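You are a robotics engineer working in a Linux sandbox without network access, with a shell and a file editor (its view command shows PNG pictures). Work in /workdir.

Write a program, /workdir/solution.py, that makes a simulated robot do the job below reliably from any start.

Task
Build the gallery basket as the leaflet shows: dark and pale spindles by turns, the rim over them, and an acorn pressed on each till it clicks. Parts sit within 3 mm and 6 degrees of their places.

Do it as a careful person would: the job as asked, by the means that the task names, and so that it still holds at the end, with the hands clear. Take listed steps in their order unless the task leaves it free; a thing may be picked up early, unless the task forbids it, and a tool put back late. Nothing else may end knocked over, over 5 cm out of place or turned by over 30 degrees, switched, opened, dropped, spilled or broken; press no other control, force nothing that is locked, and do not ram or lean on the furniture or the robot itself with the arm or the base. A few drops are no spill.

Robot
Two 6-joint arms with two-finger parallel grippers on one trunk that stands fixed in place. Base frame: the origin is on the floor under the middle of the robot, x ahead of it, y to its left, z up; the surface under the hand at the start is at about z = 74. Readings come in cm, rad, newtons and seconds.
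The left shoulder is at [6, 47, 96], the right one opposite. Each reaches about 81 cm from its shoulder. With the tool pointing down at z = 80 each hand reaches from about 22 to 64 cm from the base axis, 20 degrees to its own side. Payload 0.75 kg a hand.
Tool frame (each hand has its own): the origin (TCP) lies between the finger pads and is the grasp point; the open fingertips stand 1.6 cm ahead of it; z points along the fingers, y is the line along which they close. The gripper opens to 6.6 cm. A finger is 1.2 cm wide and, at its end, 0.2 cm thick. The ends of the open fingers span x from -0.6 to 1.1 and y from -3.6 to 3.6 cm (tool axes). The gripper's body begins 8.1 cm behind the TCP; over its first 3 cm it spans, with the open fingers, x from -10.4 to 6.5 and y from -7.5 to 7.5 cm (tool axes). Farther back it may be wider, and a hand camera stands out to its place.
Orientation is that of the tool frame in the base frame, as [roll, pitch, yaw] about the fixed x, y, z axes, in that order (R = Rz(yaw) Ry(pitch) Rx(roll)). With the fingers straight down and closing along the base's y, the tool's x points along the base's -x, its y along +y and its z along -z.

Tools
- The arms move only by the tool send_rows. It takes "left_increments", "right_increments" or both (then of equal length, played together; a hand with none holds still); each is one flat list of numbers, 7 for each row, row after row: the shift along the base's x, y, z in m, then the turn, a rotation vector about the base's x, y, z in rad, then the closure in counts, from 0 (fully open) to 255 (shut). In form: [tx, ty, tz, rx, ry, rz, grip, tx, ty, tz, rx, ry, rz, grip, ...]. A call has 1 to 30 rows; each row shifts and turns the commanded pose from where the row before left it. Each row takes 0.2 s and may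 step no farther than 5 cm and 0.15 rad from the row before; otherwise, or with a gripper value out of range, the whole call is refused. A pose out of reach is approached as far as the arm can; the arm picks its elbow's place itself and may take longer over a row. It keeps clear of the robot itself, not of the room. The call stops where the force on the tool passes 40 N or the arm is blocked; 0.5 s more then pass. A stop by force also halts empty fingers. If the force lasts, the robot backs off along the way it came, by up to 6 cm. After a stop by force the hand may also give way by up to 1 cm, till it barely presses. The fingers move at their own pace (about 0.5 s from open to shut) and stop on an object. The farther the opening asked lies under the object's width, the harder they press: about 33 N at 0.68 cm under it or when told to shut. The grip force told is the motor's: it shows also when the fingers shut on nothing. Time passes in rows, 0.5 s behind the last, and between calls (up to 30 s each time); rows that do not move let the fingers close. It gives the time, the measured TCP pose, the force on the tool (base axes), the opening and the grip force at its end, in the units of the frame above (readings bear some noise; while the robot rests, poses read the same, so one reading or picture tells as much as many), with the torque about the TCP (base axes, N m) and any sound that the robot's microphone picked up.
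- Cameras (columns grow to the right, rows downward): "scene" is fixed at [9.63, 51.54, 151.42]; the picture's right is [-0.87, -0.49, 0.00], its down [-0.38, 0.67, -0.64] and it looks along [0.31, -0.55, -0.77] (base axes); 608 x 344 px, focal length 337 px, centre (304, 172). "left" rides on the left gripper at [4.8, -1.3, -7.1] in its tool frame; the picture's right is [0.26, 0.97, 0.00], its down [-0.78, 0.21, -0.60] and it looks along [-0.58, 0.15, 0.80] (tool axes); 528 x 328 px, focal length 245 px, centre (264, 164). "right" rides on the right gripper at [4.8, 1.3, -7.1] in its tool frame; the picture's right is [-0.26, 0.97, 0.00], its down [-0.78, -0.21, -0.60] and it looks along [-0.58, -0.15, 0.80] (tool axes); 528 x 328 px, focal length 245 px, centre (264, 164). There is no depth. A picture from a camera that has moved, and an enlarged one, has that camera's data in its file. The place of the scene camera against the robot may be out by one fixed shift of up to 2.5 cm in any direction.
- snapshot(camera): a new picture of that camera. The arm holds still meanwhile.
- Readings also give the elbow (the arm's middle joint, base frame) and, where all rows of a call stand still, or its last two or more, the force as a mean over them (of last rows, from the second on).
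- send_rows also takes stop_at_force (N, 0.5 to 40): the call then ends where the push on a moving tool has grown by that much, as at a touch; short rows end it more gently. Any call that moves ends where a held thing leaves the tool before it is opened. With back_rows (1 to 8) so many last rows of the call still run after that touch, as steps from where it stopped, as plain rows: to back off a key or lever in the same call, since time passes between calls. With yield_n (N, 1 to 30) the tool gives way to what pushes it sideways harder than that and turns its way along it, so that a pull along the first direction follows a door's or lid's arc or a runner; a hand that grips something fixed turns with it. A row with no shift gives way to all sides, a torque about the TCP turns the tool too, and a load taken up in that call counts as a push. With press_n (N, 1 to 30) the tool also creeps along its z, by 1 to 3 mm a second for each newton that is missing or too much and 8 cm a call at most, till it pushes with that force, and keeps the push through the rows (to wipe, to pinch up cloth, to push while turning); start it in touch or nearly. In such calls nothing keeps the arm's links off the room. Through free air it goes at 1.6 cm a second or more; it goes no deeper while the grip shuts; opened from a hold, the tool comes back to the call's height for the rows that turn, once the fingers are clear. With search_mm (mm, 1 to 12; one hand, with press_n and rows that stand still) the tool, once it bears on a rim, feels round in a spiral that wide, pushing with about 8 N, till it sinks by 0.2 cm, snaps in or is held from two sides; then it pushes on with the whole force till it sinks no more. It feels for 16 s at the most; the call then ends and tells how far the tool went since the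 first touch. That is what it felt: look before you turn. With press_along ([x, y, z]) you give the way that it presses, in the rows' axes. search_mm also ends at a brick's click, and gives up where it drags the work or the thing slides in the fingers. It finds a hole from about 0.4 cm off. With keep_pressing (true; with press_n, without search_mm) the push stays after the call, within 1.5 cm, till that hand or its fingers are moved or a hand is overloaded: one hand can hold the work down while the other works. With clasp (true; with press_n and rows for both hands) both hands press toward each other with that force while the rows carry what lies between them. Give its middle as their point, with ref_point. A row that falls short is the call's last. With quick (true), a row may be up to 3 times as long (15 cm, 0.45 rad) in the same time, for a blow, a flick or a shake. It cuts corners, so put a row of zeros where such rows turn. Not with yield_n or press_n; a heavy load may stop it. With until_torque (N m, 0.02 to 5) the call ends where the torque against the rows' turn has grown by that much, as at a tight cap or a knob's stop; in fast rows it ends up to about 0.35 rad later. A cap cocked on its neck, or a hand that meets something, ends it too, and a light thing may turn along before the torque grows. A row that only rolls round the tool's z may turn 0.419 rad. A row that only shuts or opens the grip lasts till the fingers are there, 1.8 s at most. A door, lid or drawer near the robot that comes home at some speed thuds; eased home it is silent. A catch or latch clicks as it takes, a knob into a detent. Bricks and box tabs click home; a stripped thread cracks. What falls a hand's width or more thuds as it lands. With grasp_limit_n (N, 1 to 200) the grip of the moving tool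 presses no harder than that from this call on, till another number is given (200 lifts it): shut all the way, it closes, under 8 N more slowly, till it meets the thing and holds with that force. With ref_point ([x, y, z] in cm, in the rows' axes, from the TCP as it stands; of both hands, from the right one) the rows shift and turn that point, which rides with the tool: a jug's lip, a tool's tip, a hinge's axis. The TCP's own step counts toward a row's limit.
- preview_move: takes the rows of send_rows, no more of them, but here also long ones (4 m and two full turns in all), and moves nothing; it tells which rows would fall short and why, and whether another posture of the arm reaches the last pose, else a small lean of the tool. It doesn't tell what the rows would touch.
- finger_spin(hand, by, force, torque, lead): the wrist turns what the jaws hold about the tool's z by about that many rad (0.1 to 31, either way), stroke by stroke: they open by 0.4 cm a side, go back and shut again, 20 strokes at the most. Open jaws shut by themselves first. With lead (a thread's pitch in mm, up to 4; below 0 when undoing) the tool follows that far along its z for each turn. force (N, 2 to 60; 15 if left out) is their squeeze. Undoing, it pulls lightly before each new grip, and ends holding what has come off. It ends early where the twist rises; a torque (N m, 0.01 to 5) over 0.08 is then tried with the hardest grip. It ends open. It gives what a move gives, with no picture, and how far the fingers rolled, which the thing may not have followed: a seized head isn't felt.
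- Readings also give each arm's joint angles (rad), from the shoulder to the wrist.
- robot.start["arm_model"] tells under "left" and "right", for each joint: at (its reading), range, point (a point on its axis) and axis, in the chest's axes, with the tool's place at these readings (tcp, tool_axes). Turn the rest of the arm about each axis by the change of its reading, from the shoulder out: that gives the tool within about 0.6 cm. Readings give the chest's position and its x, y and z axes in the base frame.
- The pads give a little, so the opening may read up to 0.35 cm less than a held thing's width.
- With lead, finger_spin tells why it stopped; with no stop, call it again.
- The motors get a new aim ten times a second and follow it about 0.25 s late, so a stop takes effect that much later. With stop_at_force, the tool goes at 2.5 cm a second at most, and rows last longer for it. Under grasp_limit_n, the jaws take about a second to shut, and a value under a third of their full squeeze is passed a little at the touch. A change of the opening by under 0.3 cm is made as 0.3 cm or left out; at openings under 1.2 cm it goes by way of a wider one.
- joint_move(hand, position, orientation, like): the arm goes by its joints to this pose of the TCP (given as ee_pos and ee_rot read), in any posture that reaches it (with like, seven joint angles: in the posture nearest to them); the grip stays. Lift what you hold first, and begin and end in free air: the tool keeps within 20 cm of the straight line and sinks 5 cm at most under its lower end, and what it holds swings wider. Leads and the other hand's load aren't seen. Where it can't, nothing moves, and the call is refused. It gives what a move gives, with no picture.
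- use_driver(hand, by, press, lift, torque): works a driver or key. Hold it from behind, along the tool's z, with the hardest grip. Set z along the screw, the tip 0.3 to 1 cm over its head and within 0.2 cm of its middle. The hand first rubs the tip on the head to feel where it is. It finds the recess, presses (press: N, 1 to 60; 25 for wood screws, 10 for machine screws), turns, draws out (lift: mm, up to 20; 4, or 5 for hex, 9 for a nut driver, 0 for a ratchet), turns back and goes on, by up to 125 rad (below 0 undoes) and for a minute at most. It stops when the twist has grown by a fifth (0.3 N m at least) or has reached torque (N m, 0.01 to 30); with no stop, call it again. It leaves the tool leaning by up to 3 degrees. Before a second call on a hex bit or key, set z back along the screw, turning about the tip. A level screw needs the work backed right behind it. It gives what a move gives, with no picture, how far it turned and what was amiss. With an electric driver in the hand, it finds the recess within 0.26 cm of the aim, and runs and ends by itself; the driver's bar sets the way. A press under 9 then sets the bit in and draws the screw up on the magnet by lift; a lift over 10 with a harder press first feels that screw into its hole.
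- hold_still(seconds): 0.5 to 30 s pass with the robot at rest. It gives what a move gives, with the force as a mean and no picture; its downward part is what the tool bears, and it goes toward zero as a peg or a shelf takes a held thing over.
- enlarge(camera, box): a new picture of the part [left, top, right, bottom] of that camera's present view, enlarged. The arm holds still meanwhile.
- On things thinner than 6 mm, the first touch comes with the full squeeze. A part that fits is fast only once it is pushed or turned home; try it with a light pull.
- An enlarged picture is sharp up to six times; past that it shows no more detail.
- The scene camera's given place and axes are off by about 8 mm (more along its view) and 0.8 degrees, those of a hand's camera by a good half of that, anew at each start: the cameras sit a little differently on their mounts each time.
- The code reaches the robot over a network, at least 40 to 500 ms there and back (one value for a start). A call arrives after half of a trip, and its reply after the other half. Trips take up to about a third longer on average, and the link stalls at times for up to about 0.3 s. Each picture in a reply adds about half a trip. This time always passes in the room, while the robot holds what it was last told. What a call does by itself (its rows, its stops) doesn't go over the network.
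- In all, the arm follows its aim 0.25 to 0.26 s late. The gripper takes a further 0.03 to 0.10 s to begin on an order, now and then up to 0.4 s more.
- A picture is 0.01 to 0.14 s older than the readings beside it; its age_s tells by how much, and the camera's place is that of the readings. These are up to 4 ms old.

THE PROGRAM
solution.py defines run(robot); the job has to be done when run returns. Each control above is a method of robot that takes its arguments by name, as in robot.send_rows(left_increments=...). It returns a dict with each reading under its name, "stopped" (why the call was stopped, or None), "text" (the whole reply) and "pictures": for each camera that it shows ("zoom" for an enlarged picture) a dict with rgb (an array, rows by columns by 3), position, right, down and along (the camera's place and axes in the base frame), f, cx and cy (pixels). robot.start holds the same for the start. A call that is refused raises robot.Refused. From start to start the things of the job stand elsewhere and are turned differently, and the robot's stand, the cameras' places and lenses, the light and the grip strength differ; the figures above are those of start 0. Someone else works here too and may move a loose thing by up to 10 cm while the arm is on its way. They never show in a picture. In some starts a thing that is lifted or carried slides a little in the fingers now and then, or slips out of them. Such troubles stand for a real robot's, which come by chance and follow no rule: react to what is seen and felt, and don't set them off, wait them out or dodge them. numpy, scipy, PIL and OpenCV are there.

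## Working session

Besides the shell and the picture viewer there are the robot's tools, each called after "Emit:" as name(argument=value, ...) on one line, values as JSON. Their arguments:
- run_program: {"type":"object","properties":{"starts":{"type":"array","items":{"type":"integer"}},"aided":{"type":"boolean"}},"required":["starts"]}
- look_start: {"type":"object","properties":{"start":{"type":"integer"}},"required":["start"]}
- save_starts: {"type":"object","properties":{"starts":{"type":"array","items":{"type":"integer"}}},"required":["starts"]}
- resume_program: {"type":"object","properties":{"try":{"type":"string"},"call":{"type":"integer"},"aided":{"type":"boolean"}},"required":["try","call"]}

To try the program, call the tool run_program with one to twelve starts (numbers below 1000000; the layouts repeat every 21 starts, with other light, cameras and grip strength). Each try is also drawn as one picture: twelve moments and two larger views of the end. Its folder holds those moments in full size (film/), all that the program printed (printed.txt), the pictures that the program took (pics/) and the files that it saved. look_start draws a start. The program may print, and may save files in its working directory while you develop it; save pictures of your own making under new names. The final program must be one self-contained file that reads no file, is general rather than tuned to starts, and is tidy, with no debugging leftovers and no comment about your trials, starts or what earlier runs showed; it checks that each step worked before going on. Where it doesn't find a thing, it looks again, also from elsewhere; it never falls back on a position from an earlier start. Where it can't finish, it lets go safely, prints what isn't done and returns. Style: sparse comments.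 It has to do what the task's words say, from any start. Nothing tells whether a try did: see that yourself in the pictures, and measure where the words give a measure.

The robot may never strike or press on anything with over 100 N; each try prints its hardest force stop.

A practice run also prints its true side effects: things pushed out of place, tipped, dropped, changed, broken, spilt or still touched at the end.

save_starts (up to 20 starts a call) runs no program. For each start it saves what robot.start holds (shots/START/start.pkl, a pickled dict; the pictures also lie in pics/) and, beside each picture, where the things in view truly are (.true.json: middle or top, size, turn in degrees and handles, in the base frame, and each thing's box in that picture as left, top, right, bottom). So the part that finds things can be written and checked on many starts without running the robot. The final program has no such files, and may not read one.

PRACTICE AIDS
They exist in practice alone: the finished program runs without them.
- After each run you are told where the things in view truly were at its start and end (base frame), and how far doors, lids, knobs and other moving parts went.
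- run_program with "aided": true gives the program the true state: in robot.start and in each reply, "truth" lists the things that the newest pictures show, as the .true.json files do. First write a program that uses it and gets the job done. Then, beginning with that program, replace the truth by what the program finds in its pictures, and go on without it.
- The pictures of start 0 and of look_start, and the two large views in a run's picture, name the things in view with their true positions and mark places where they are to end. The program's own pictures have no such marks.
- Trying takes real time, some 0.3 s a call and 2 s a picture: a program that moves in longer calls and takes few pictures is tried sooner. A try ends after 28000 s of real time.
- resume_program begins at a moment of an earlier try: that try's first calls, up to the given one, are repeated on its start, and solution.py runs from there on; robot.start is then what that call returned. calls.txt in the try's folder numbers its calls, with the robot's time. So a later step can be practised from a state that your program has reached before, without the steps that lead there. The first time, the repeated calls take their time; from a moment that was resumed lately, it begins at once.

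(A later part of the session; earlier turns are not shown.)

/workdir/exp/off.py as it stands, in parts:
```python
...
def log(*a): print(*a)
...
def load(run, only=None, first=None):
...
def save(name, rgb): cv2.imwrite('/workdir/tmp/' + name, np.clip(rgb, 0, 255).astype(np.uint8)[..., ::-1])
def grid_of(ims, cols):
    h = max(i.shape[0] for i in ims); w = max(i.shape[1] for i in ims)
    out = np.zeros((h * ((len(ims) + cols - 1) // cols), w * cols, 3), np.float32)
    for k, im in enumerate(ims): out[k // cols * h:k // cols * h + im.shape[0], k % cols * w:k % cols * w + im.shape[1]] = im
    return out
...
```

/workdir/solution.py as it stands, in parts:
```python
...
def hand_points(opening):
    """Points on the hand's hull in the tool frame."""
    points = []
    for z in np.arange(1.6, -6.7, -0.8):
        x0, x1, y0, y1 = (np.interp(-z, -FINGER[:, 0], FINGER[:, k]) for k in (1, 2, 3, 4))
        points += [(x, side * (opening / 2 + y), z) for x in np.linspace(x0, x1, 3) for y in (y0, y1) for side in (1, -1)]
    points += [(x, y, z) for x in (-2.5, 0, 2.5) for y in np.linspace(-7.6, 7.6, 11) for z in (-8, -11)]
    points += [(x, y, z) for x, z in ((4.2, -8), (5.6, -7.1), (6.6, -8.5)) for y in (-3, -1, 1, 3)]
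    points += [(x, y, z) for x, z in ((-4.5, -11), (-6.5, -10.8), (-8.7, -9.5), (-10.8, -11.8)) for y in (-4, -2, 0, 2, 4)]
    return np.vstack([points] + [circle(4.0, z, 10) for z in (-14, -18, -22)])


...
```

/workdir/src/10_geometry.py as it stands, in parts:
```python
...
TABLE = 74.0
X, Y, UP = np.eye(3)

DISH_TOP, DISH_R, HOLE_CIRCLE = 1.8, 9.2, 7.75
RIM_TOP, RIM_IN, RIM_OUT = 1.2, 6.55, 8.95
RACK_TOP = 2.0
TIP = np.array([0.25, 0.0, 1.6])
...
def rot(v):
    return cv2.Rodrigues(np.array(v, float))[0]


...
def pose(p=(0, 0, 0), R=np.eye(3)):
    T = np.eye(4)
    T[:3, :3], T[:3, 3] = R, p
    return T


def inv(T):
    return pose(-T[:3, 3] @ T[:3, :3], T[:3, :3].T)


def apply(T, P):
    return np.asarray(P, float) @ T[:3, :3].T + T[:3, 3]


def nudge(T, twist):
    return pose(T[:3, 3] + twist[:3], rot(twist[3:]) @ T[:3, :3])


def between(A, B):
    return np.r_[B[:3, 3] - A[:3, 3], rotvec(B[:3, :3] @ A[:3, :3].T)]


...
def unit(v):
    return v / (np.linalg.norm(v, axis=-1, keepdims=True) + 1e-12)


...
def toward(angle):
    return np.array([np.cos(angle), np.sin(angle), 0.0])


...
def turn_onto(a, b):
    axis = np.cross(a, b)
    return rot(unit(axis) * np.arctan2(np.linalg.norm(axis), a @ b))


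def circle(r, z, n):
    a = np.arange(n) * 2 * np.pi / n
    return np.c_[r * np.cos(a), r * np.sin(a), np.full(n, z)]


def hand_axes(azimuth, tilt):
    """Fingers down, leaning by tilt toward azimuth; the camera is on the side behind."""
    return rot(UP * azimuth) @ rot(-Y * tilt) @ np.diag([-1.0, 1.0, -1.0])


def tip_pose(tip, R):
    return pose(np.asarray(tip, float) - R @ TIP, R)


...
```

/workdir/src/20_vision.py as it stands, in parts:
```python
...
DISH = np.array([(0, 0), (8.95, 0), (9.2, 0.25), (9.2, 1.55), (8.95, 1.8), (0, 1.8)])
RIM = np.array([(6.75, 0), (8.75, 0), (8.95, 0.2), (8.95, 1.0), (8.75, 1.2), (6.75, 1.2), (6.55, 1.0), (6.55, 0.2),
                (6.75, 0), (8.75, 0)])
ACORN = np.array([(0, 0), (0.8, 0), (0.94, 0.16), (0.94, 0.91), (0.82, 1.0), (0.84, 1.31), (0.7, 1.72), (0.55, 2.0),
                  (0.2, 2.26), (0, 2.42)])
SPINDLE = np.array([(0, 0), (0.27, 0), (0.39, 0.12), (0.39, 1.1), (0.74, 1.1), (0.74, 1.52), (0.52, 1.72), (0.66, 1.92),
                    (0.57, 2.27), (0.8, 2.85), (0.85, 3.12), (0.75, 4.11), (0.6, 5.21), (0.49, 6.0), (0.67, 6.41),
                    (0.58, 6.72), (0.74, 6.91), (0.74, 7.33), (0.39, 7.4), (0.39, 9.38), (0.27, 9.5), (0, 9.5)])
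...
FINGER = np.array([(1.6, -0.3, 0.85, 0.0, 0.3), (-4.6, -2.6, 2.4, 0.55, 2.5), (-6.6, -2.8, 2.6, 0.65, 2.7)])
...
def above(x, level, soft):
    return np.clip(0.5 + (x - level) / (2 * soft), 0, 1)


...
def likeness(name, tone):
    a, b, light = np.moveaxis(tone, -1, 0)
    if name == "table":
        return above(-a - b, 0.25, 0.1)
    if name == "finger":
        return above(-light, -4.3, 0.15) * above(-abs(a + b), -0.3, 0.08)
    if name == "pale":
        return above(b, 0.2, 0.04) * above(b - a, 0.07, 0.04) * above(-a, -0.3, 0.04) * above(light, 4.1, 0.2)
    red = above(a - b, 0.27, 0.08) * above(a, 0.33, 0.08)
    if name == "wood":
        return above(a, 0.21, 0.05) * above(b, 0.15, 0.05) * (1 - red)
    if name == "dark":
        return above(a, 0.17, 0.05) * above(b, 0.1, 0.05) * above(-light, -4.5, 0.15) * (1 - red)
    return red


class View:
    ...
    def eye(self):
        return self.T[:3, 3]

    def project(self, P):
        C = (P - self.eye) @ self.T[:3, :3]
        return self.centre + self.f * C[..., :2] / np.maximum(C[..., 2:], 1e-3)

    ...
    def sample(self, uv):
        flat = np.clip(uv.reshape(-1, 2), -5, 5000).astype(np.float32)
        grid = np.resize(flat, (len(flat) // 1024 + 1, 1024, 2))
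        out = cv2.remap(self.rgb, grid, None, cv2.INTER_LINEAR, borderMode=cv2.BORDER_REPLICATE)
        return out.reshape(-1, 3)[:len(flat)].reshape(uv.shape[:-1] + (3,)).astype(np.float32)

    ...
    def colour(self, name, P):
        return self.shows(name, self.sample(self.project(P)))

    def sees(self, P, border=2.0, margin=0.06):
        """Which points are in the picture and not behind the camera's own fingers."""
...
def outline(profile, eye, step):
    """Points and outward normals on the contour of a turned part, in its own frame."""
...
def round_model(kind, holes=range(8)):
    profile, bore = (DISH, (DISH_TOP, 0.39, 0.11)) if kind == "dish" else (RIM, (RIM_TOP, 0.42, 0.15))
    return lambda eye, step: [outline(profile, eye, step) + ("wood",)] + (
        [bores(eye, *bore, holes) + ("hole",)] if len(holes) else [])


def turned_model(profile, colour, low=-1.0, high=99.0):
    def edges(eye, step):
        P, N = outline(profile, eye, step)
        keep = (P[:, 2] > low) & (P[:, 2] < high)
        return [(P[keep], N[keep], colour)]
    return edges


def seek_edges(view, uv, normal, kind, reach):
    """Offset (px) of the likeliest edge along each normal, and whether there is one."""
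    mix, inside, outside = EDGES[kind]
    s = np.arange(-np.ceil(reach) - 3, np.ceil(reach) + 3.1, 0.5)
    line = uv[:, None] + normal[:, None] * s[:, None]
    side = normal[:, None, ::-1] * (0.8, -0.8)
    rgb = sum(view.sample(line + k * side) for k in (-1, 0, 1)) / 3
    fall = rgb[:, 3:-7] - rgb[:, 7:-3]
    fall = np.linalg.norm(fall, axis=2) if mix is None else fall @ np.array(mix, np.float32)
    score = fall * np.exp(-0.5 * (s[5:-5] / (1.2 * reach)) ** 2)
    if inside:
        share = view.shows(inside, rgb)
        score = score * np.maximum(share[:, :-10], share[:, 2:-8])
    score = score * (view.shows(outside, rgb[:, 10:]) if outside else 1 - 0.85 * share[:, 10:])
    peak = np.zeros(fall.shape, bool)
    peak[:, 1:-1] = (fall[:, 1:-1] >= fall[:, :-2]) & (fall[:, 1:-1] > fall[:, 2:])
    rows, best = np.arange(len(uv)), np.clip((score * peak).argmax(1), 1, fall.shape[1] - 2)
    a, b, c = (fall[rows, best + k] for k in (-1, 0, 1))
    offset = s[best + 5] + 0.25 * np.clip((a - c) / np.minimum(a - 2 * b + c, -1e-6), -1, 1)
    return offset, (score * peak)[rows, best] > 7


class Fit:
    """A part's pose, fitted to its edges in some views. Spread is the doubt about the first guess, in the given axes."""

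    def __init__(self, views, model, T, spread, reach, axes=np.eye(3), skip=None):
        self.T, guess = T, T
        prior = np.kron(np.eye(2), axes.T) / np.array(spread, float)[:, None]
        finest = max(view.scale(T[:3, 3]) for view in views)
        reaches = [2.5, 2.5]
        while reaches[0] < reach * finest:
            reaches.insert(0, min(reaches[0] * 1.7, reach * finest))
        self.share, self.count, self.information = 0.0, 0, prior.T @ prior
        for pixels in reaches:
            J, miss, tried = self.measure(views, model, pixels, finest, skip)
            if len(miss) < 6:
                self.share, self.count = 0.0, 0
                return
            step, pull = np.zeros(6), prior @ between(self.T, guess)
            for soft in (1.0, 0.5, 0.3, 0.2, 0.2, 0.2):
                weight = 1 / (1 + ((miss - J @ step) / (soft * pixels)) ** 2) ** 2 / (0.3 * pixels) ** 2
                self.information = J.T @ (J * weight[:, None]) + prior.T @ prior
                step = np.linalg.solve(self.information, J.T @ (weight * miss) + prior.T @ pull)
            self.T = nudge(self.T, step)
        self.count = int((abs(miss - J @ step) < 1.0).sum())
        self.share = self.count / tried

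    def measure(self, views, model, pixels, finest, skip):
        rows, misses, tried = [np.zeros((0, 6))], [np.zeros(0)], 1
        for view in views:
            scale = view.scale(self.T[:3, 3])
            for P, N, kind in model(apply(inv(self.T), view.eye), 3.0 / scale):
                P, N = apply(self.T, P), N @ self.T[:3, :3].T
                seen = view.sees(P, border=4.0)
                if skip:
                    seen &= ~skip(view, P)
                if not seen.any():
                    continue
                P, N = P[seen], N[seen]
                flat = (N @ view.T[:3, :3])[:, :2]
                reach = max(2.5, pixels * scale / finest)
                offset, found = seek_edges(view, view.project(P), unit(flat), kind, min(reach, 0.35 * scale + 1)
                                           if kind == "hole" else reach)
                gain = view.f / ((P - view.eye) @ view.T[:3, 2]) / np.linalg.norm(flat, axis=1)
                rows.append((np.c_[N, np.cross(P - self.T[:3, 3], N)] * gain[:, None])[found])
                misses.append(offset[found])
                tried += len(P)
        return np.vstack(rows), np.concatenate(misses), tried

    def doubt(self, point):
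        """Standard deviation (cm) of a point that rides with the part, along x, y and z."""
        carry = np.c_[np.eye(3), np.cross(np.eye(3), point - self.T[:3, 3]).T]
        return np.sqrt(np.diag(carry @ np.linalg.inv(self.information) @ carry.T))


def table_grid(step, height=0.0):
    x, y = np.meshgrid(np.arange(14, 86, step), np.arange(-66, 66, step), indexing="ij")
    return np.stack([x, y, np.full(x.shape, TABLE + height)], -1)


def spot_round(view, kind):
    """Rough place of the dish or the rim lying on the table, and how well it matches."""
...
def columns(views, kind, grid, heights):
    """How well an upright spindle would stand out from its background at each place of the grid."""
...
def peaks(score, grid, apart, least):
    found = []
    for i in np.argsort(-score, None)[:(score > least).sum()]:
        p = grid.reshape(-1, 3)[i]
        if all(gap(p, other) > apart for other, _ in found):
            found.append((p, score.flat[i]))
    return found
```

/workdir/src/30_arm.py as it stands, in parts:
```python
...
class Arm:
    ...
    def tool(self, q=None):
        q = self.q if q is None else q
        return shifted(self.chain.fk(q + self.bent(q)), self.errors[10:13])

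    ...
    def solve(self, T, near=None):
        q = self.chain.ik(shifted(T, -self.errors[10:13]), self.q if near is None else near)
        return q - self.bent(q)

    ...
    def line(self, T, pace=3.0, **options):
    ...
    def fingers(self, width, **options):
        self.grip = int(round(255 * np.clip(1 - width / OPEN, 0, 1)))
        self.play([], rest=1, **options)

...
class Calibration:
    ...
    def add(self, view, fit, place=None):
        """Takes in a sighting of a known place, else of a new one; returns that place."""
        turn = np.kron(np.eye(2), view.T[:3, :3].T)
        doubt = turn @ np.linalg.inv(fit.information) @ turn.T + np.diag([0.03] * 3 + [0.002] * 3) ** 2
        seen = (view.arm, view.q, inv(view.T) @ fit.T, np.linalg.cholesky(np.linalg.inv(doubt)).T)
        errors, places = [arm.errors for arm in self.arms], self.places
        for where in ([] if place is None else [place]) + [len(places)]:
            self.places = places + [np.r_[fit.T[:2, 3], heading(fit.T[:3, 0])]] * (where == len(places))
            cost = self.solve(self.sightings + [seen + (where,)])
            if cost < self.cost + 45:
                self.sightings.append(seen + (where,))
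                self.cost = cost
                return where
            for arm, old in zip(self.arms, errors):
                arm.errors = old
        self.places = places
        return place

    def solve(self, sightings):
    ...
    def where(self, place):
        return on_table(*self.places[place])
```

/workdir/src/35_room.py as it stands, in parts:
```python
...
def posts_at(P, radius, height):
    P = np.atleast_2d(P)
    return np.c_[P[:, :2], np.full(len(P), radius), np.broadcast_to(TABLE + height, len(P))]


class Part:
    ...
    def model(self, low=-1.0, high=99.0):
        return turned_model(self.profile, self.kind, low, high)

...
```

```bash
cd /workdir; python3 - <<'E'
import re
s=open('src/20_vision.py').read()
# paper likeness
s=s.replace('''    if name == "pale":
''','''    if name == "paper":
        return above(light, 4.9, 0.1) * above(-abs(a), -0.1, 0.04) * above(-abs(b), -0.13, 0.04)
    if name == "pale":
''')
# Fit with an edge-bias term
a=s.index('class Fit:'); b=s.index('def table_grid')
s=s[:a]+'''class Fit:
    """A pose fitted to edges in some views. Spread is the doubt about the first guess, in the given axes."""

    def __init__(self, views, model, T, spread, reach, axes=np.eye(3)):
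        self.T, guess = T, T
        # The seventh unknown is how far blur swells all outlines, in pixels.
        prior = np.eye(7)
        prior[:6, :6] = np.kron(np.eye(2), axes.T) / np.array(spread, float)[:, None]
        finest = max(view.scale(T[:3, 3]) for view in views)
        reaches = [2.5, 2.5]
        while reaches[0] < reach * finest:
            reaches.insert(0, min(reaches[0] * 1.7, reach * finest))
        self.share, self.count = 0.0, 0
        for pixels in reaches:
            J, miss, tried = self.measure(views, model, pixels, finest)
            if len(miss) < 6:
                return
            step, pull = np.zeros(7), prior @ np.r_[between(self.T, guess), 0]
            for soft in (1.0, 0.5, 0.3, 0.2, 0.2, 0.2):
                weight = 1 / (1 + ((miss - J @ step) / (soft * pixels)) ** 2) ** 2 / (0.4 * pixels) ** 2
                information = J.T @ (J * weight[:, None]) + prior.T @ prior
                step = np.linalg.solve(information, J.T @ (weight * miss) + prior.T @ pull)
            self.T = nudge(self.T, step[:6])
        self.doubt = np.linalg.inv(information)[:6, :6]
        self.count = int((abs(miss - J @ step) < 1.0).sum())
        self.share = self.count / tried
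        self.swell = step[6]  #dev

    def measure(self, views, model, pixels, finest):
        rows, misses, tried = [np.zeros((0, 6))], [np.zeros(0)], 1
        for view in views:
            scale = view.scale(self.T[:3, 3])
            for P, N, kind in model(apply(inv(self.T), view.eye), 3.0 / scale):
                P, N = apply(self.T, P), N @ self.T[:3, :3].T
                seen = view.sees(P, border=4.0)
                if not seen.any():
                    continue
                P, N = P[seen], N[seen]
                flat = (N @ view.T[:3, :3])[:, :2]
                reach = max(2.5, pixels * scale / finest)
                if kind == "hole":
                    reach = min(reach, 0.35 * scale + 1)
                offset, found = seek_edges(view, view.project(P), unit(flat), kind, reach)
                gain = view.f / ((P - view.eye) @ view.T[:3, 2]) / np.linalg.norm(flat, axis=1)
                rows.append((np.c_[N, np.cross(P - self.T[:3, 3], N)] * gain[:, None])[found])
                misses.append(offset[found])
                tried += len(P)
        misses = np.concatenate(misses)
        return np.c_[np.vstack(rows), np.ones(len(misses))], misses, tried


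'''+s[b:]
s+='''

def consensus(views, name, grid):
    """The share of views in which each point shows this colour."""
    seen = np.array([view.sees(grid, margin=0.3) for view in views])
    return (seen * [view.colour(name, grid) for view in views]).sum(0) / (seen.sum(0) + 0.5)


def find_rack(views, kind):
    """The feet of four spindles of one colour that stand in a row."""
    grid = table_grid(0.5)[16:-16, 24:-16]
    score = columns(views, kind, grid, (4, 5.5, 7, 8.2, 9.5))
    steps = np.arange(4)[:, None] * 5.0
    rows = np.array([p + steps * toward(a) for p, _ in peaks(score, grid, 3.0, 0.15)[:6] for a in np.arange(0, 6.28, 0.02)])
    if not len(rows):
        return None
    votes = ndimage.map_coordinates(score, (2 * (rows - grid[0, 0])).T[:2], order=1)
    best = (votes.sum(0) + votes.min(0)).argmax()
    log('rack', kind, votes[:, best], rows[best][[0, 3], :2].ravel())
    return rows[best] if np.sort(votes[:, best])[1] > 0.2 else None


def find_acorns(views):
    grid = table_grid(0.4, 0.9)
    return peaks(ndimage.uniform_filter(consensus(views, "acorn", grid), 3), grid, 2.0, 0.4)
'''
open('src/20_vision.py','w').write(s)
s=open('src/30_arm.py').read()
s=s.replace("turn @ np.linalg.inv(fit.information) @ turn.T","turn @ fit.doubt @ turn.T")
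open('src/30_arm.py','w').write(s)
E
cat >> src/35_room.py <<'E'


class Room:
    """The table's edges and what stands on it besides the parts of the basket."""

    def __init__(self, views, racks, parts):
        grid = table_grid(1.0)
        x, y = grid[..., 0], grid[..., 1]
        free = np.max([view.sees(grid, margin=0.3) * view.colour("table", grid) for view in views], 0) > 0.8
        self.front, self.left = x[free.mean(1) > 0.4].min(), y[:, free.mean(0) > 0.4].max()
        table = (x > self.front) & (y < self.left)
        height, known = np.zeros(x.shape), clearances(grid - UP, np.vstack([part.posts() for part in parts])) < 1.5
        for rack in racks:
            along = unit(rack[-1] - rack[0])
            offset = abs((grid - rack.mean(0)) @ np.array([along, np.cross(UP, along)]).T) - (9.8, 2.4)
            height[offset.max(-1) < 0] = RACK_TOP
            known |= offset.max(-1) < 1.5
        # Leaflets are tent cards that lean back from their lower edge.
        paper = ndimage.binary_opening(table & ~free & (consensus(views, "paper", grid) > 0.4), np.ones((2, 4)))
        foot = ndimage.minimum_filter1d(np.where(paper, x, 99).min(0), 7)
        height = np.maximum(height, np.minimum(1.75 * (x - foot + 1), 27) * table)
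        other = ndimage.binary_opening(table & ~free & ~known & (x < foot - 1), np.ones((2, 2)))
        height = np.maximum(height, other * (1 + 3 * ndimage.distance_transform_edt(other)))
        self.posts = posts_at(grid[height > 0], 0.7, height[height > 0])
        self.height = height  #dev


def clearances(points, posts):
    beside = np.hypot(points[..., :1] - posts[:, 0], points[..., 1:2] - posts[:, 1]) - posts[:, 2]
    over = points[..., 2:] - posts[:, 3]
    return np.where(np.minimum(beside, over) > 0, np.hypot(beside, over), np.maximum(beside, over)).min(-1)
E
cat > exp/m9.py <<'E'
exec(open('/workdir/exp/off.py').read())
import time
ims = []
class P:
    def __init__(s, p, r): s.p, s.r = p, r
    def posts(s): return posts_at(s.p, s.r, 2)
for run in sys.argv[1:]:
    start, rec, arms, views = load(run)
    views = [v for v in views if not v.zoom]
    t = time.time()
    racks = [find_rack(views, k) for k in ('dark', 'pale')]
    ac = find_acorns(views); print('  acorns', ' '.join('%.2f' % c for p, c in ac))
    parts = [P(p, 1.2) for p, c in ac] + [P(max((spot_round(v, k) for v in views), key=lambda a: a[1])[0][:3, 3], 9.2) for k in ('dish', 'rim')]
    room = Room(views, racks, parts); print('  ', run, room.front, room.left, len(room.posts), '%.1f s' % (time.time() - t))
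    g = table_grid(0.25, 0.0)
    best = np.zeros(g.shape[:2]); out = np.zeros(g.shape, np.float32)
    for v in views:
        s = v.sees(g, margin=0.25) & (((g - v.eye) @ v.T[:3, 2]) > 5)
        w = s * unit(v.eye - g)[..., 2]
        take = w > best
        out[take] = v.sample(v.project(g))[take]; best[take] = w[take]
    out = np.ascontiguousarray(out[::-1, ::-1])
    px = lambda p: (int((65.75 - p[1]) * 4), int((85.75 - p[0]) * 4))
    for x, y, r, top in room.posts: cv2.circle(out, px((x, y)), 1, (0, 255, 0) if top < 76.1 else (255, 255, 0) if top < 80 else (255, 0, 255), -1)
    for p, c in ac: cv2.circle(out, px(p), 7, (255, 255, 255), 1)
    cv2.line(out, px((room.front, room.left)), px((room.front, -66)), (255, 0, 0)); cv2.line(out, px((room.front, room.left)), px((86, room.left)), (255, 0, 0))
    ims.append(out)
save('a.png', grid_of(ims, 3))
E
python3 exp/m9.py runs/011_start{0,1,2,3,4,6,7,8,9,10}
```

```text
rack dark [0.85 0.75 0.77 0.78] [ 59.   -23.5   59.11 -38.5 ]
rack pale [0.55 0.45 0.54 0.55] [54.5  33.   53.42 18.04]
  acorns 0.93 0.91 0.90 0.90 0.90 0.90 0.90 0.88
   runs/011_start0 25.0 39.0 1312 3.7 s
rack dark [0.94 0.87 0.83 0.85] [ 53.     0.5   54.91 -14.38]
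rack pale [0.83 0.61 0.61 0.67] [62.   39.5  61.51 24.51]
  acorns 0.94 0.93 0.92 0.92 0.91 0.91 0.90 0.80
   runs/011_start1 25.0 59.0 1379 3.2 s
rack dark [0.88 0.79 0.73 0.7 ] [ 56.   -18.5   57.31 -33.44]
rack pale [0.74 0.43 0.44 0.47] [60.5  30.5  55.32 16.42]
  acorns 0.93 0.92 0.92 0.92 0.91 0.91 0.91 0.90
   runs/011_start2 25.0 40.0 952 3.4 s
rack dark [0.82 0.81 0.74 0.71] [ 54.5  -15.    54.61 -30.  ]
rack pale [0.8  0.59 0.53 0.6 ] [61.5  25.   54.72 38.38]
  acorns 0.95 0.94 0.93 0.93 0.92 0.91 0.90 0.85
   runs/011_start3 26.0 49.0 1184 3.5 s
rack dark [0.84 0.88 0.87 0.89] [ 60.   -21.5   61.06  -6.54]
rack pale [0.61 0.62 0.62 0.74] [57.5  36.5  63.45 22.73]
  acorns 0.94 0.92 0.92 0.92 0.91 0.91 0.90 0.86
   runs/011_start4 26.0 50.0 1154 3.2 s
rack dark [0.84 0.87 0.82 0.83] [ 51.5  -21.    51.36  -6.  ]
rack pale [0.66 0.47 0.53 0.63] [55.   22.5  54.26 37.48]
  acorns 0.94 0.93 0.93 0.92 0.90 0.89 0.89 0.80
   runs/011_start6 20.0 54.0 1593 3.3 s
rack dark [0.95 0.9  0.86 0.88] [ 56.5   -0.5   56.61 -15.5 ]
rack pale [0.6  0.43 0.43 0.7 ] [54.   23.5  54.46 38.49]
  acorns 0.94 0.93 0.93 0.93 0.92 0.91 0.91 0.83
   runs/011_start7 20.0 50.0 1526 4.1 s
rack dark [0.97 0.95 0.94 0.92] [ 58.     1.    58.11 -14.  ]
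rack pale [0.78 0.45 0.38 0.37] [56.5  43.5  53.93 28.72]
  acorns 0.95 0.95 0.94 0.93 0.92 0.92 0.91 0.90
   runs/011_start8 25.0 54.0 1270 3.5 s
rack dark [0.88 0.81 0.78 0.75] [ 56.5   -5.    54.82 -19.91]
rack pale [0.79 0.53 0.52 0.65] [56.5  44.5  58.41 29.62]
  acorns 0.93 0.93 0.92 0.92 0.92 0.91 0.87 0.81
   runs/011_start9 30.0 55.0 1203 3.3 s
rack dark [0.9  0.87 0.85 0.85] [ 50.5  -10.    52.71 -24.84]
rack pale [0.68 0.6  0.52 0.63] [61.5  24.   62.86 38.94]
  acorns 0.92 0.92 0.91 0.91 0.90 0.90 0.89 0.88
   runs/011_start10 30.0 49.0 1047 3.2 s
```

View /workdir/tmp/a.png

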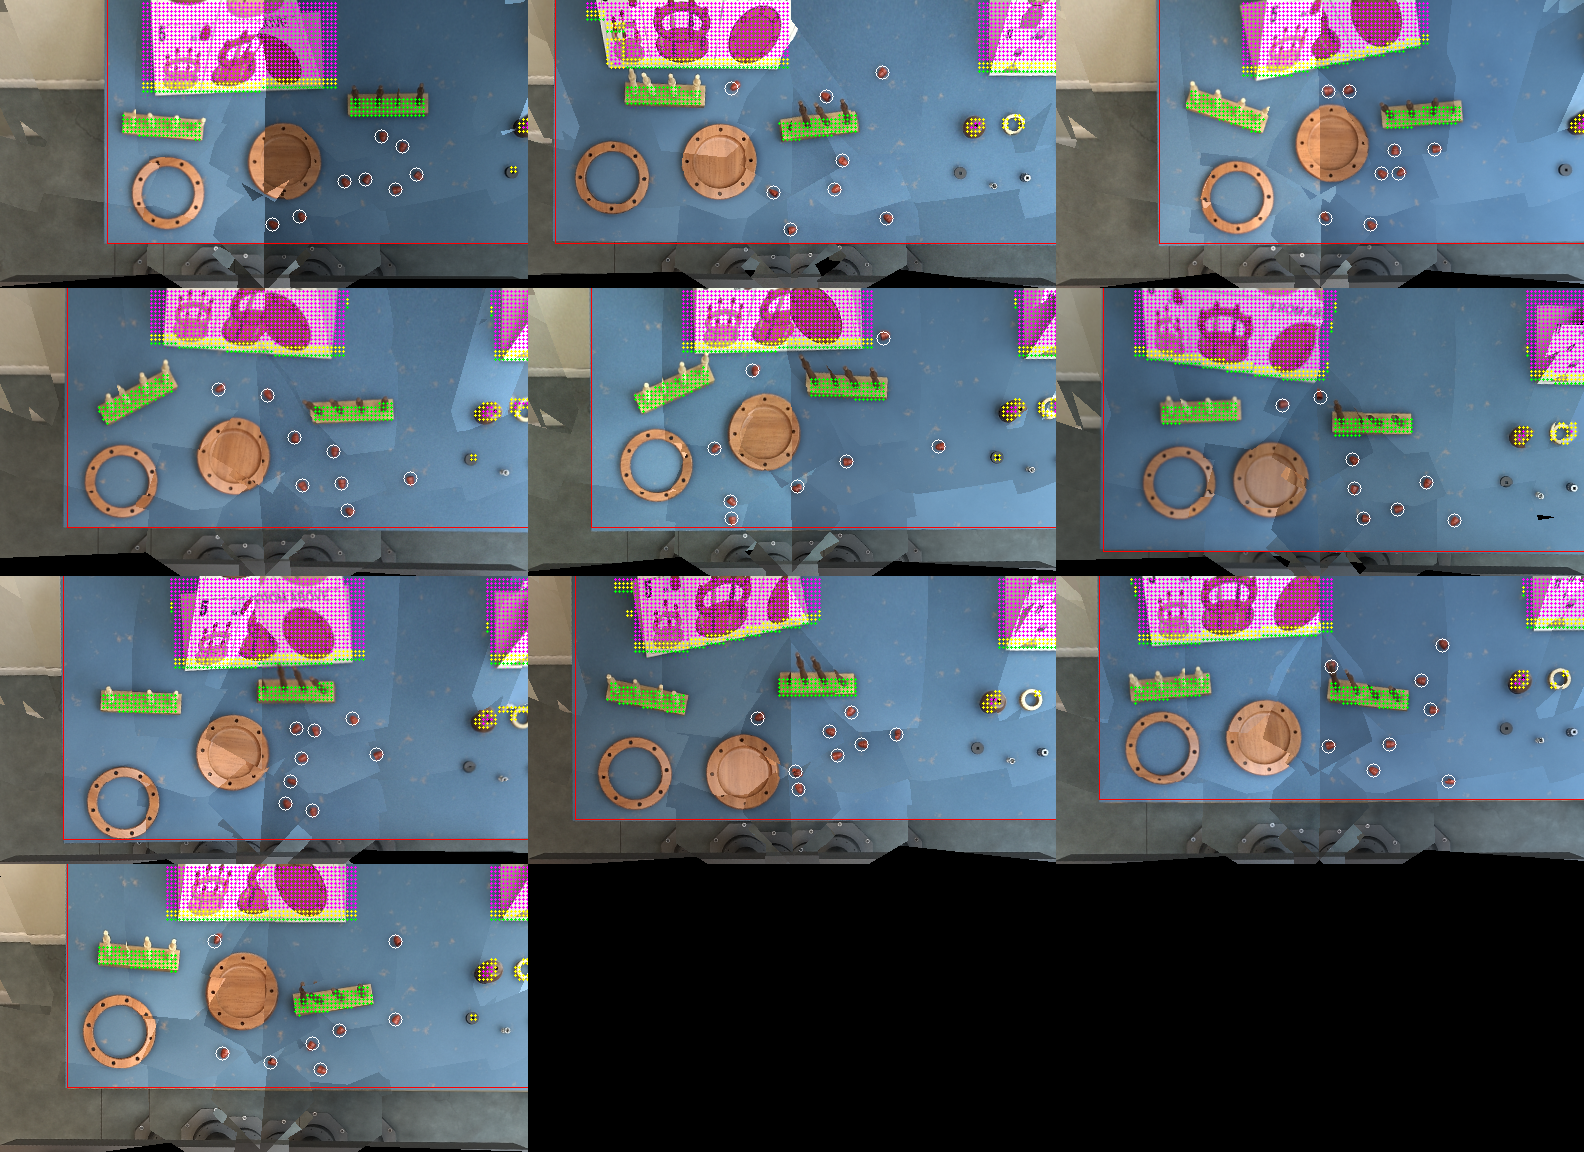

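```bash
cd /workdir; cat > src/35_room.py <<'E'


def hand_points(opening):
    """Points on the hand's hull in the tool frame."""
    points = []
    for z in np.arange(1.6, -6.7, -0.8):
        x0, x1, y0, y1 = (np.interp(-z, -FINGER[:, 0], FINGER[:, k]) for k in (1, 2, 3, 4))
        points += [(x, side * (opening / 2 + y), z) for x in np.linspace(x0, x1, 3) for y in (y0, y1) for side in (1, -1)]
    points += [(x, y, z) for x in (-2.5, 0, 2.5) for y in np.linspace(-7.6, 7.6, 11) for z in (-8, -11)]
    points += [(x, y, z) for x, z in ((4.2, -8), (5.6, -7.1), (6.6, -8.5)) for y in (-3, -1, 1, 3)]
    points += [(x, y, z) for x, z in ((-4.5, -11), (-6.5, -10.8), (-8.7, -9.5), (-10.8, -11.8)) for y in (-4, -2, 0, 2, 4)]
    return np.vstack([points] + [circle(4.0, z, 10) for z in (-14, -18, -22)])


def posts_at(P, radius, height):
    """Obstacles are upright cylinders: x, y, radius and top."""
    P = np.atleast_2d(P)
    return np.c_[P[:, :2], np.full(len(P), radius), np.broadcast_to(TABLE + height, len(P))]


def clearances(points, posts, most=5.0):
    """Each point's distance from the nearest post."""
    flat = points.reshape(-1, 3)
    low, high, span = flat.min(0) - most, flat.max(0) + most, posts[:, 2:3]
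    posts = posts[((posts[:, :2] + span > low[:2]) & (posts[:, :2] - span < high[:2])).all(1) & (posts[:, 3] > low[2])]
    beside = np.hypot(points[..., :1] - posts[:, 0], points[..., 1:2] - posts[:, 1]) - posts[:, 2]
    over = points[..., 2:] - posts[:, 3]
    return np.where(np.minimum(beside, over) > 0, np.hypot(beside, over), np.maximum(beside, over)).min(-1, initial=most)


def pinch(point, R, depth):
    """The tool pose that has the point between its pads, this far behind the fingertips."""
    return tip_pose(point + R[:, 2] * depth, R)


class Part:
    """A part of the basket; its frame has the origin at its foot and z along its axis."""

    def __init__(self, kind, T):
        self.kind, self.T, self.seat, self.home = kind, T, None, False
        self.profile = {"acorn": ACORN, "dish": DISH, "rim": RIM}.get(kind, SPINDLE)
        self.length, self.radius = self.profile[:, 1].max(), self.profile[:, 0].max()
        self.round = kind in ("dish", "rim")

    @property
    def upright(self):
        return self.T[2, 2] > 0.9

    @property
    def middle(self):
        return apply(self.T, UP * self.length * 0.42)

    def hull(self):
        if self.round:
            return circle(self.radius, 0.0, 32)
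        return np.linspace(0, self.length, int(self.length) + 2)[:, None] * UP

    def posts(self):
        if self.round:
            ring = apply(self.T, circle(self.radius - 1.25, self.length, 32))
            ring = posts_at(ring, 1.3, ring[:, 2] - TABLE)
            return np.vstack([ring, posts_at(self.T[:3, 3], 7.0, DISH_FLOOR)]) if self.kind == "dish" else ring
        P = apply(self.T, self.hull())
        if self.kind != "acorn" and self.upright:
            return np.vstack([posts_at(P[5], 0.85, P[0, 2] + COLLAR - TABLE), posts_at(P[-1], 0.4, P[-1, 2] - TABLE)])
        return posts_at(P, 0.95, P[:, 2] - TABLE + 0.9 * (not self.upright))

    def spins(self):
        return [pose(R=rot(UP * a)) for a in np.arange(0, 6.28, np.pi / (4 if self.round else 18))]

    def grips(self):
        """Tool poses in the part's frame, each with the width between the fingers."""
        if self.round:
            wall = toward(np.pi / 8) * HOLE_CIRCLE + UP * 0.6
            return [(pinch(wall, hand_axes(np.pi / 8 + side, 0), 0.35), RIM_OUT - RIM_IN) for side in (np.pi / 2, -np.pi / 2)]
        height, width = (0.8, 1.88) if self.kind == "acorn" else (8.5, 0.78)
        if self.upright:
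            depth = 0.35 if self.kind == "acorn" else 0.9
            return [(pinch(UP * height, hand_axes(0, lean), depth), width) for lean in np.arange(-0.2, 0.71, 0.1)]
        grips = [(pinch(UP * height, hand_axes(0, side * (np.pi / 2 - lean)), 0.3 if abs(lean) > 0.5 else 0.5), width)
                 for side in (1, -1) for lean in (0.9, 0.8, 0.7, 0.5, 0.25, 0, -0.25, -0.5, -0.7, -0.85)]
        if self.kind == "acorn":
            grips += [(pinch(UP * 1.21, np.array([side * Y, side * UP, X]).T, 0.4), self.length) for side in (1, -1)]
        return grips

    def edges(self, eye, step, low=-1.0, high=99.0):
        if self.round:
            return round_model(self.kind)(eye, step)
        P, N = outline(self.profile, eye, step)
        keep = (P[:, 2] > low) & (P[:, 2] < high)
        return [(P[keep], N[keep], self.kind)]

    def fit(self, views, T, spread, reach, pivot=None, axes=np.eye(3), **span):
        """Fits the part from the guess T, turning it about a point of its own."""
        pivot = UP * self.length * 0.42 if pivot is None else pivot
        fit = Fit(views, lambda eye, step: [(P - pivot, N, kind) for P, N, kind in self.edges(eye + pivot, step, **span)],
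                  T @ pose(pivot), spread, reach, axes)
        fit.T = fit.T @ pose(-pivot)
        return fit


class Room:
    """The table's edges and what stands on it besides the parts of the basket."""

    def __init__(self, views, racks, parts):
        grid = table_grid(1.0)
        x, y = grid[..., 0], grid[..., 1]
        free = np.max([view.sees(grid, margin=0.3) * view.colour("table", grid) for view in views], 0) > 0.8
        self.front, self.left = x[free.mean(1) > 0.4].min(), y[:, free.mean(0) > 0.4].max()
        table = (x > self.front) & (y < self.left)
        height, known = np.zeros(x.shape), clearances(grid, np.vstack([part.posts() for part in parts])) < 1.5
        for rack in racks:
            along = unit(rack[-1] - rack[0])
            offset = abs((grid - rack.mean(0)) @ np.array([along, np.cross(UP, along)]).T) - (9.6, 2.2)
            height[offset.max(-1) < 0] = RACK_TOP
            known |= offset.max(-1) < 1.7
        other = ndimage.binary_opening(table & ~free & ~known, np.ones((2, 2)))
        # Leaflets are tent cards that lean back from their lower edge.
        paper = ndimage.binary_opening(other & (consensus(views, "paper", grid) > 0.4), np.ones((2, 5)))
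        foot = np.where(ndimage.binary_propagation(paper, mask=ndimage.binary_opening(other, np.ones((4, 4)))), x, 99).min(0)
        tent = (x >= foot) * np.minimum(1.75 * (x - ndimage.minimum_filter1d(foot, 7) + 1), 27)
        height = np.maximum(height, np.where(tent > 0, tent, other * (1 + 3 * ndimage.distance_transform_edt(other))))
        self.posts = posts_at(grid[height > 0], 0.7, height[height > 0])
E
python3 - <<'E'
s=open('/workdir/src/10_geometry.py').read()
s=s.replace("DISH_TOP, DISH_R, HOLE_CIRCLE = 1.8, 9.2, 7.75","DISH_TOP, DISH_R, DISH_FLOOR, RECESS_R, HOLE_CIRCLE = 1.8, 9.2, 0.9, 6.55, 7.75")
s=s.replace("RACK_TOP = 2.0","RACK_TOP, TENON, COLLAR = 2.0, 1.1, 7.4")
open('/workdir/src/10_geometry.py','w').write(s)
s=open('/workdir/src/20_vision.py').read()
a=s.index('def turned_model'); b=s.index('def seek_edges')
open('/workdir/src/20_vision.py','w').write(s[:a]+s[b:])
E
cat > exp/m10.py <<'E'
exec(open('/workdir/exp/off.py').read())
start, rec, arms, views = load('runs/014_start7')
V = {v.call: v for v in views}
for a, b, foot, axis, h in ((83, 87, [4.19, 0.03, 8.12], [-0.46, 0, -0.89], 8.5), (132, 136, [0.28, -0.05, 9.25], [0.01, 0, -1], 8.5), (170, 174, [3.62, 0.09, 6.97], [-0.46, -0.02, -0.89], 7.1), (213, 217, [0.2, 0.12, 7.61], [0.02, -0.03, -1], 7.1)):
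    for c in (a, b):
        L = V[c]
        part = Part('pale', L.tool @ pose(foot, turn_onto(UP, unit(np.array(axis)))))
        for sp in (0.1, 0.3, 1.0):
            f = part.fit([L], part.T, [0.15, 0.1, sp, 0.04, 0.1, 0.02], 0.6, UP * h, L.tool[:3, :3], high=h - 1)
            print(c, sp, (inv(L.tool) @ f.T)[:3, 3] - foot, 'swell %.2f share %.2f' % (f.swell, f.share), np.sqrt(np.diag(f.doubt))[:3], end=' | ')
        print()
E
python3 exp/m10.py
```

```text
83 0.1 [ 0.03 -0.08  0.01] swell 0.16 share 0.85 [0.08 0.01 0.06] | 83 0.3 [ 0.02 -0.08  0.06] swell 0.29 share 0.86 [0.12 0.01 0.09] | 83 1.0 [ 0.02 -0.08  0.09] swell 0.35 share 0.86 [0.14 0.01 0.1 ] | 
87 0.1 [ 0.03 -0.1  -0.  ] swell 0.17 share 0.73 [0.06 0.05 0.06] | 87 0.3 [ 0.02 -0.1   0.04] swell 0.26 share 0.73 [0.1  0.08 0.1 ] | 87 1.0 [ 0.02 -0.1   0.06] swell 0.32 share 0.73 [0.11 0.09 0.11] | 
132 0.1 [-0.05  0.02 -0.02] swell 0.25 share 0.80 [0.05 0.01 0.09] | 132 0.3 [-0.03  0.01 -0.07] swell 0.13 share 0.80 [0.08 0.01 0.16] | 132 1.0 [-0.02  0.01 -0.1 ] swell 0.08 share 0.80 [0.1  0.01 0.18] | 
136 0.1 [-0.05  0.   -0.02] swell 0.24 share 0.96 [0.04 0.02 0.09] | 136 0.3 [-0.03 -0.   -0.08] swell 0.12 share 0.97 [0.07 0.03 0.15] | 136 1.0 [-0.02 -0.01 -0.11] swell 0.05 share 0.96 [0.08 0.04 0.17] | 
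170 0.1 [-0.05 -0.04  0.06] swell 0.20 share 0.83 [0.09 0.01 0.07] | 170 0.3 [-0.05 -0.03  0.09] swell 0.28 share 0.83 [0.15 0.01 0.12] | 170 1.0 [-0.05 -0.03  0.12] swell 0.33 share 0.81 [0.17 0.01 0.15] | 
174 0.1 [-0.02 -0.05  0.01] swell 0.13 share 0.81 [0.06 0.06 0.07] | 174 0.3 [-0.02 -0.05  0.01] swell 0.13 share 0.81 [0.1  0.1  0.12] | 174 1.0 [-0.02 -0.05  0.01] swell 0.13 share 0.83 [0.11 0.12 0.15] | 
213 0.1 [-0.49  0.09 -0.03] swell -0.01 share 0.60 [0.11 0.02 0.09] | 213 0.3 [-0.51  0.09  0.  ] swell 0.06 share 0.59 [0.12 0.03 0.19] | 213 1.0 [-0.52  0.1   0.02] swell 0.10 share 0.58 [0.13 0.03 0.24] | 
217 0.1 [-0.05 -0.02 -0.04] swell 0.35 share 0.97 [0.04 0.03 0.09] | 217 0.3 [-0.02 -0.02 -0.11] swell 0.14 share 0.98 [0.06 0.04 0.15] | 217 1.0 [-0.01 -0.03 -0.14] swell 0.06 share 0.98 [0.06 0.04 0.17] | 
```

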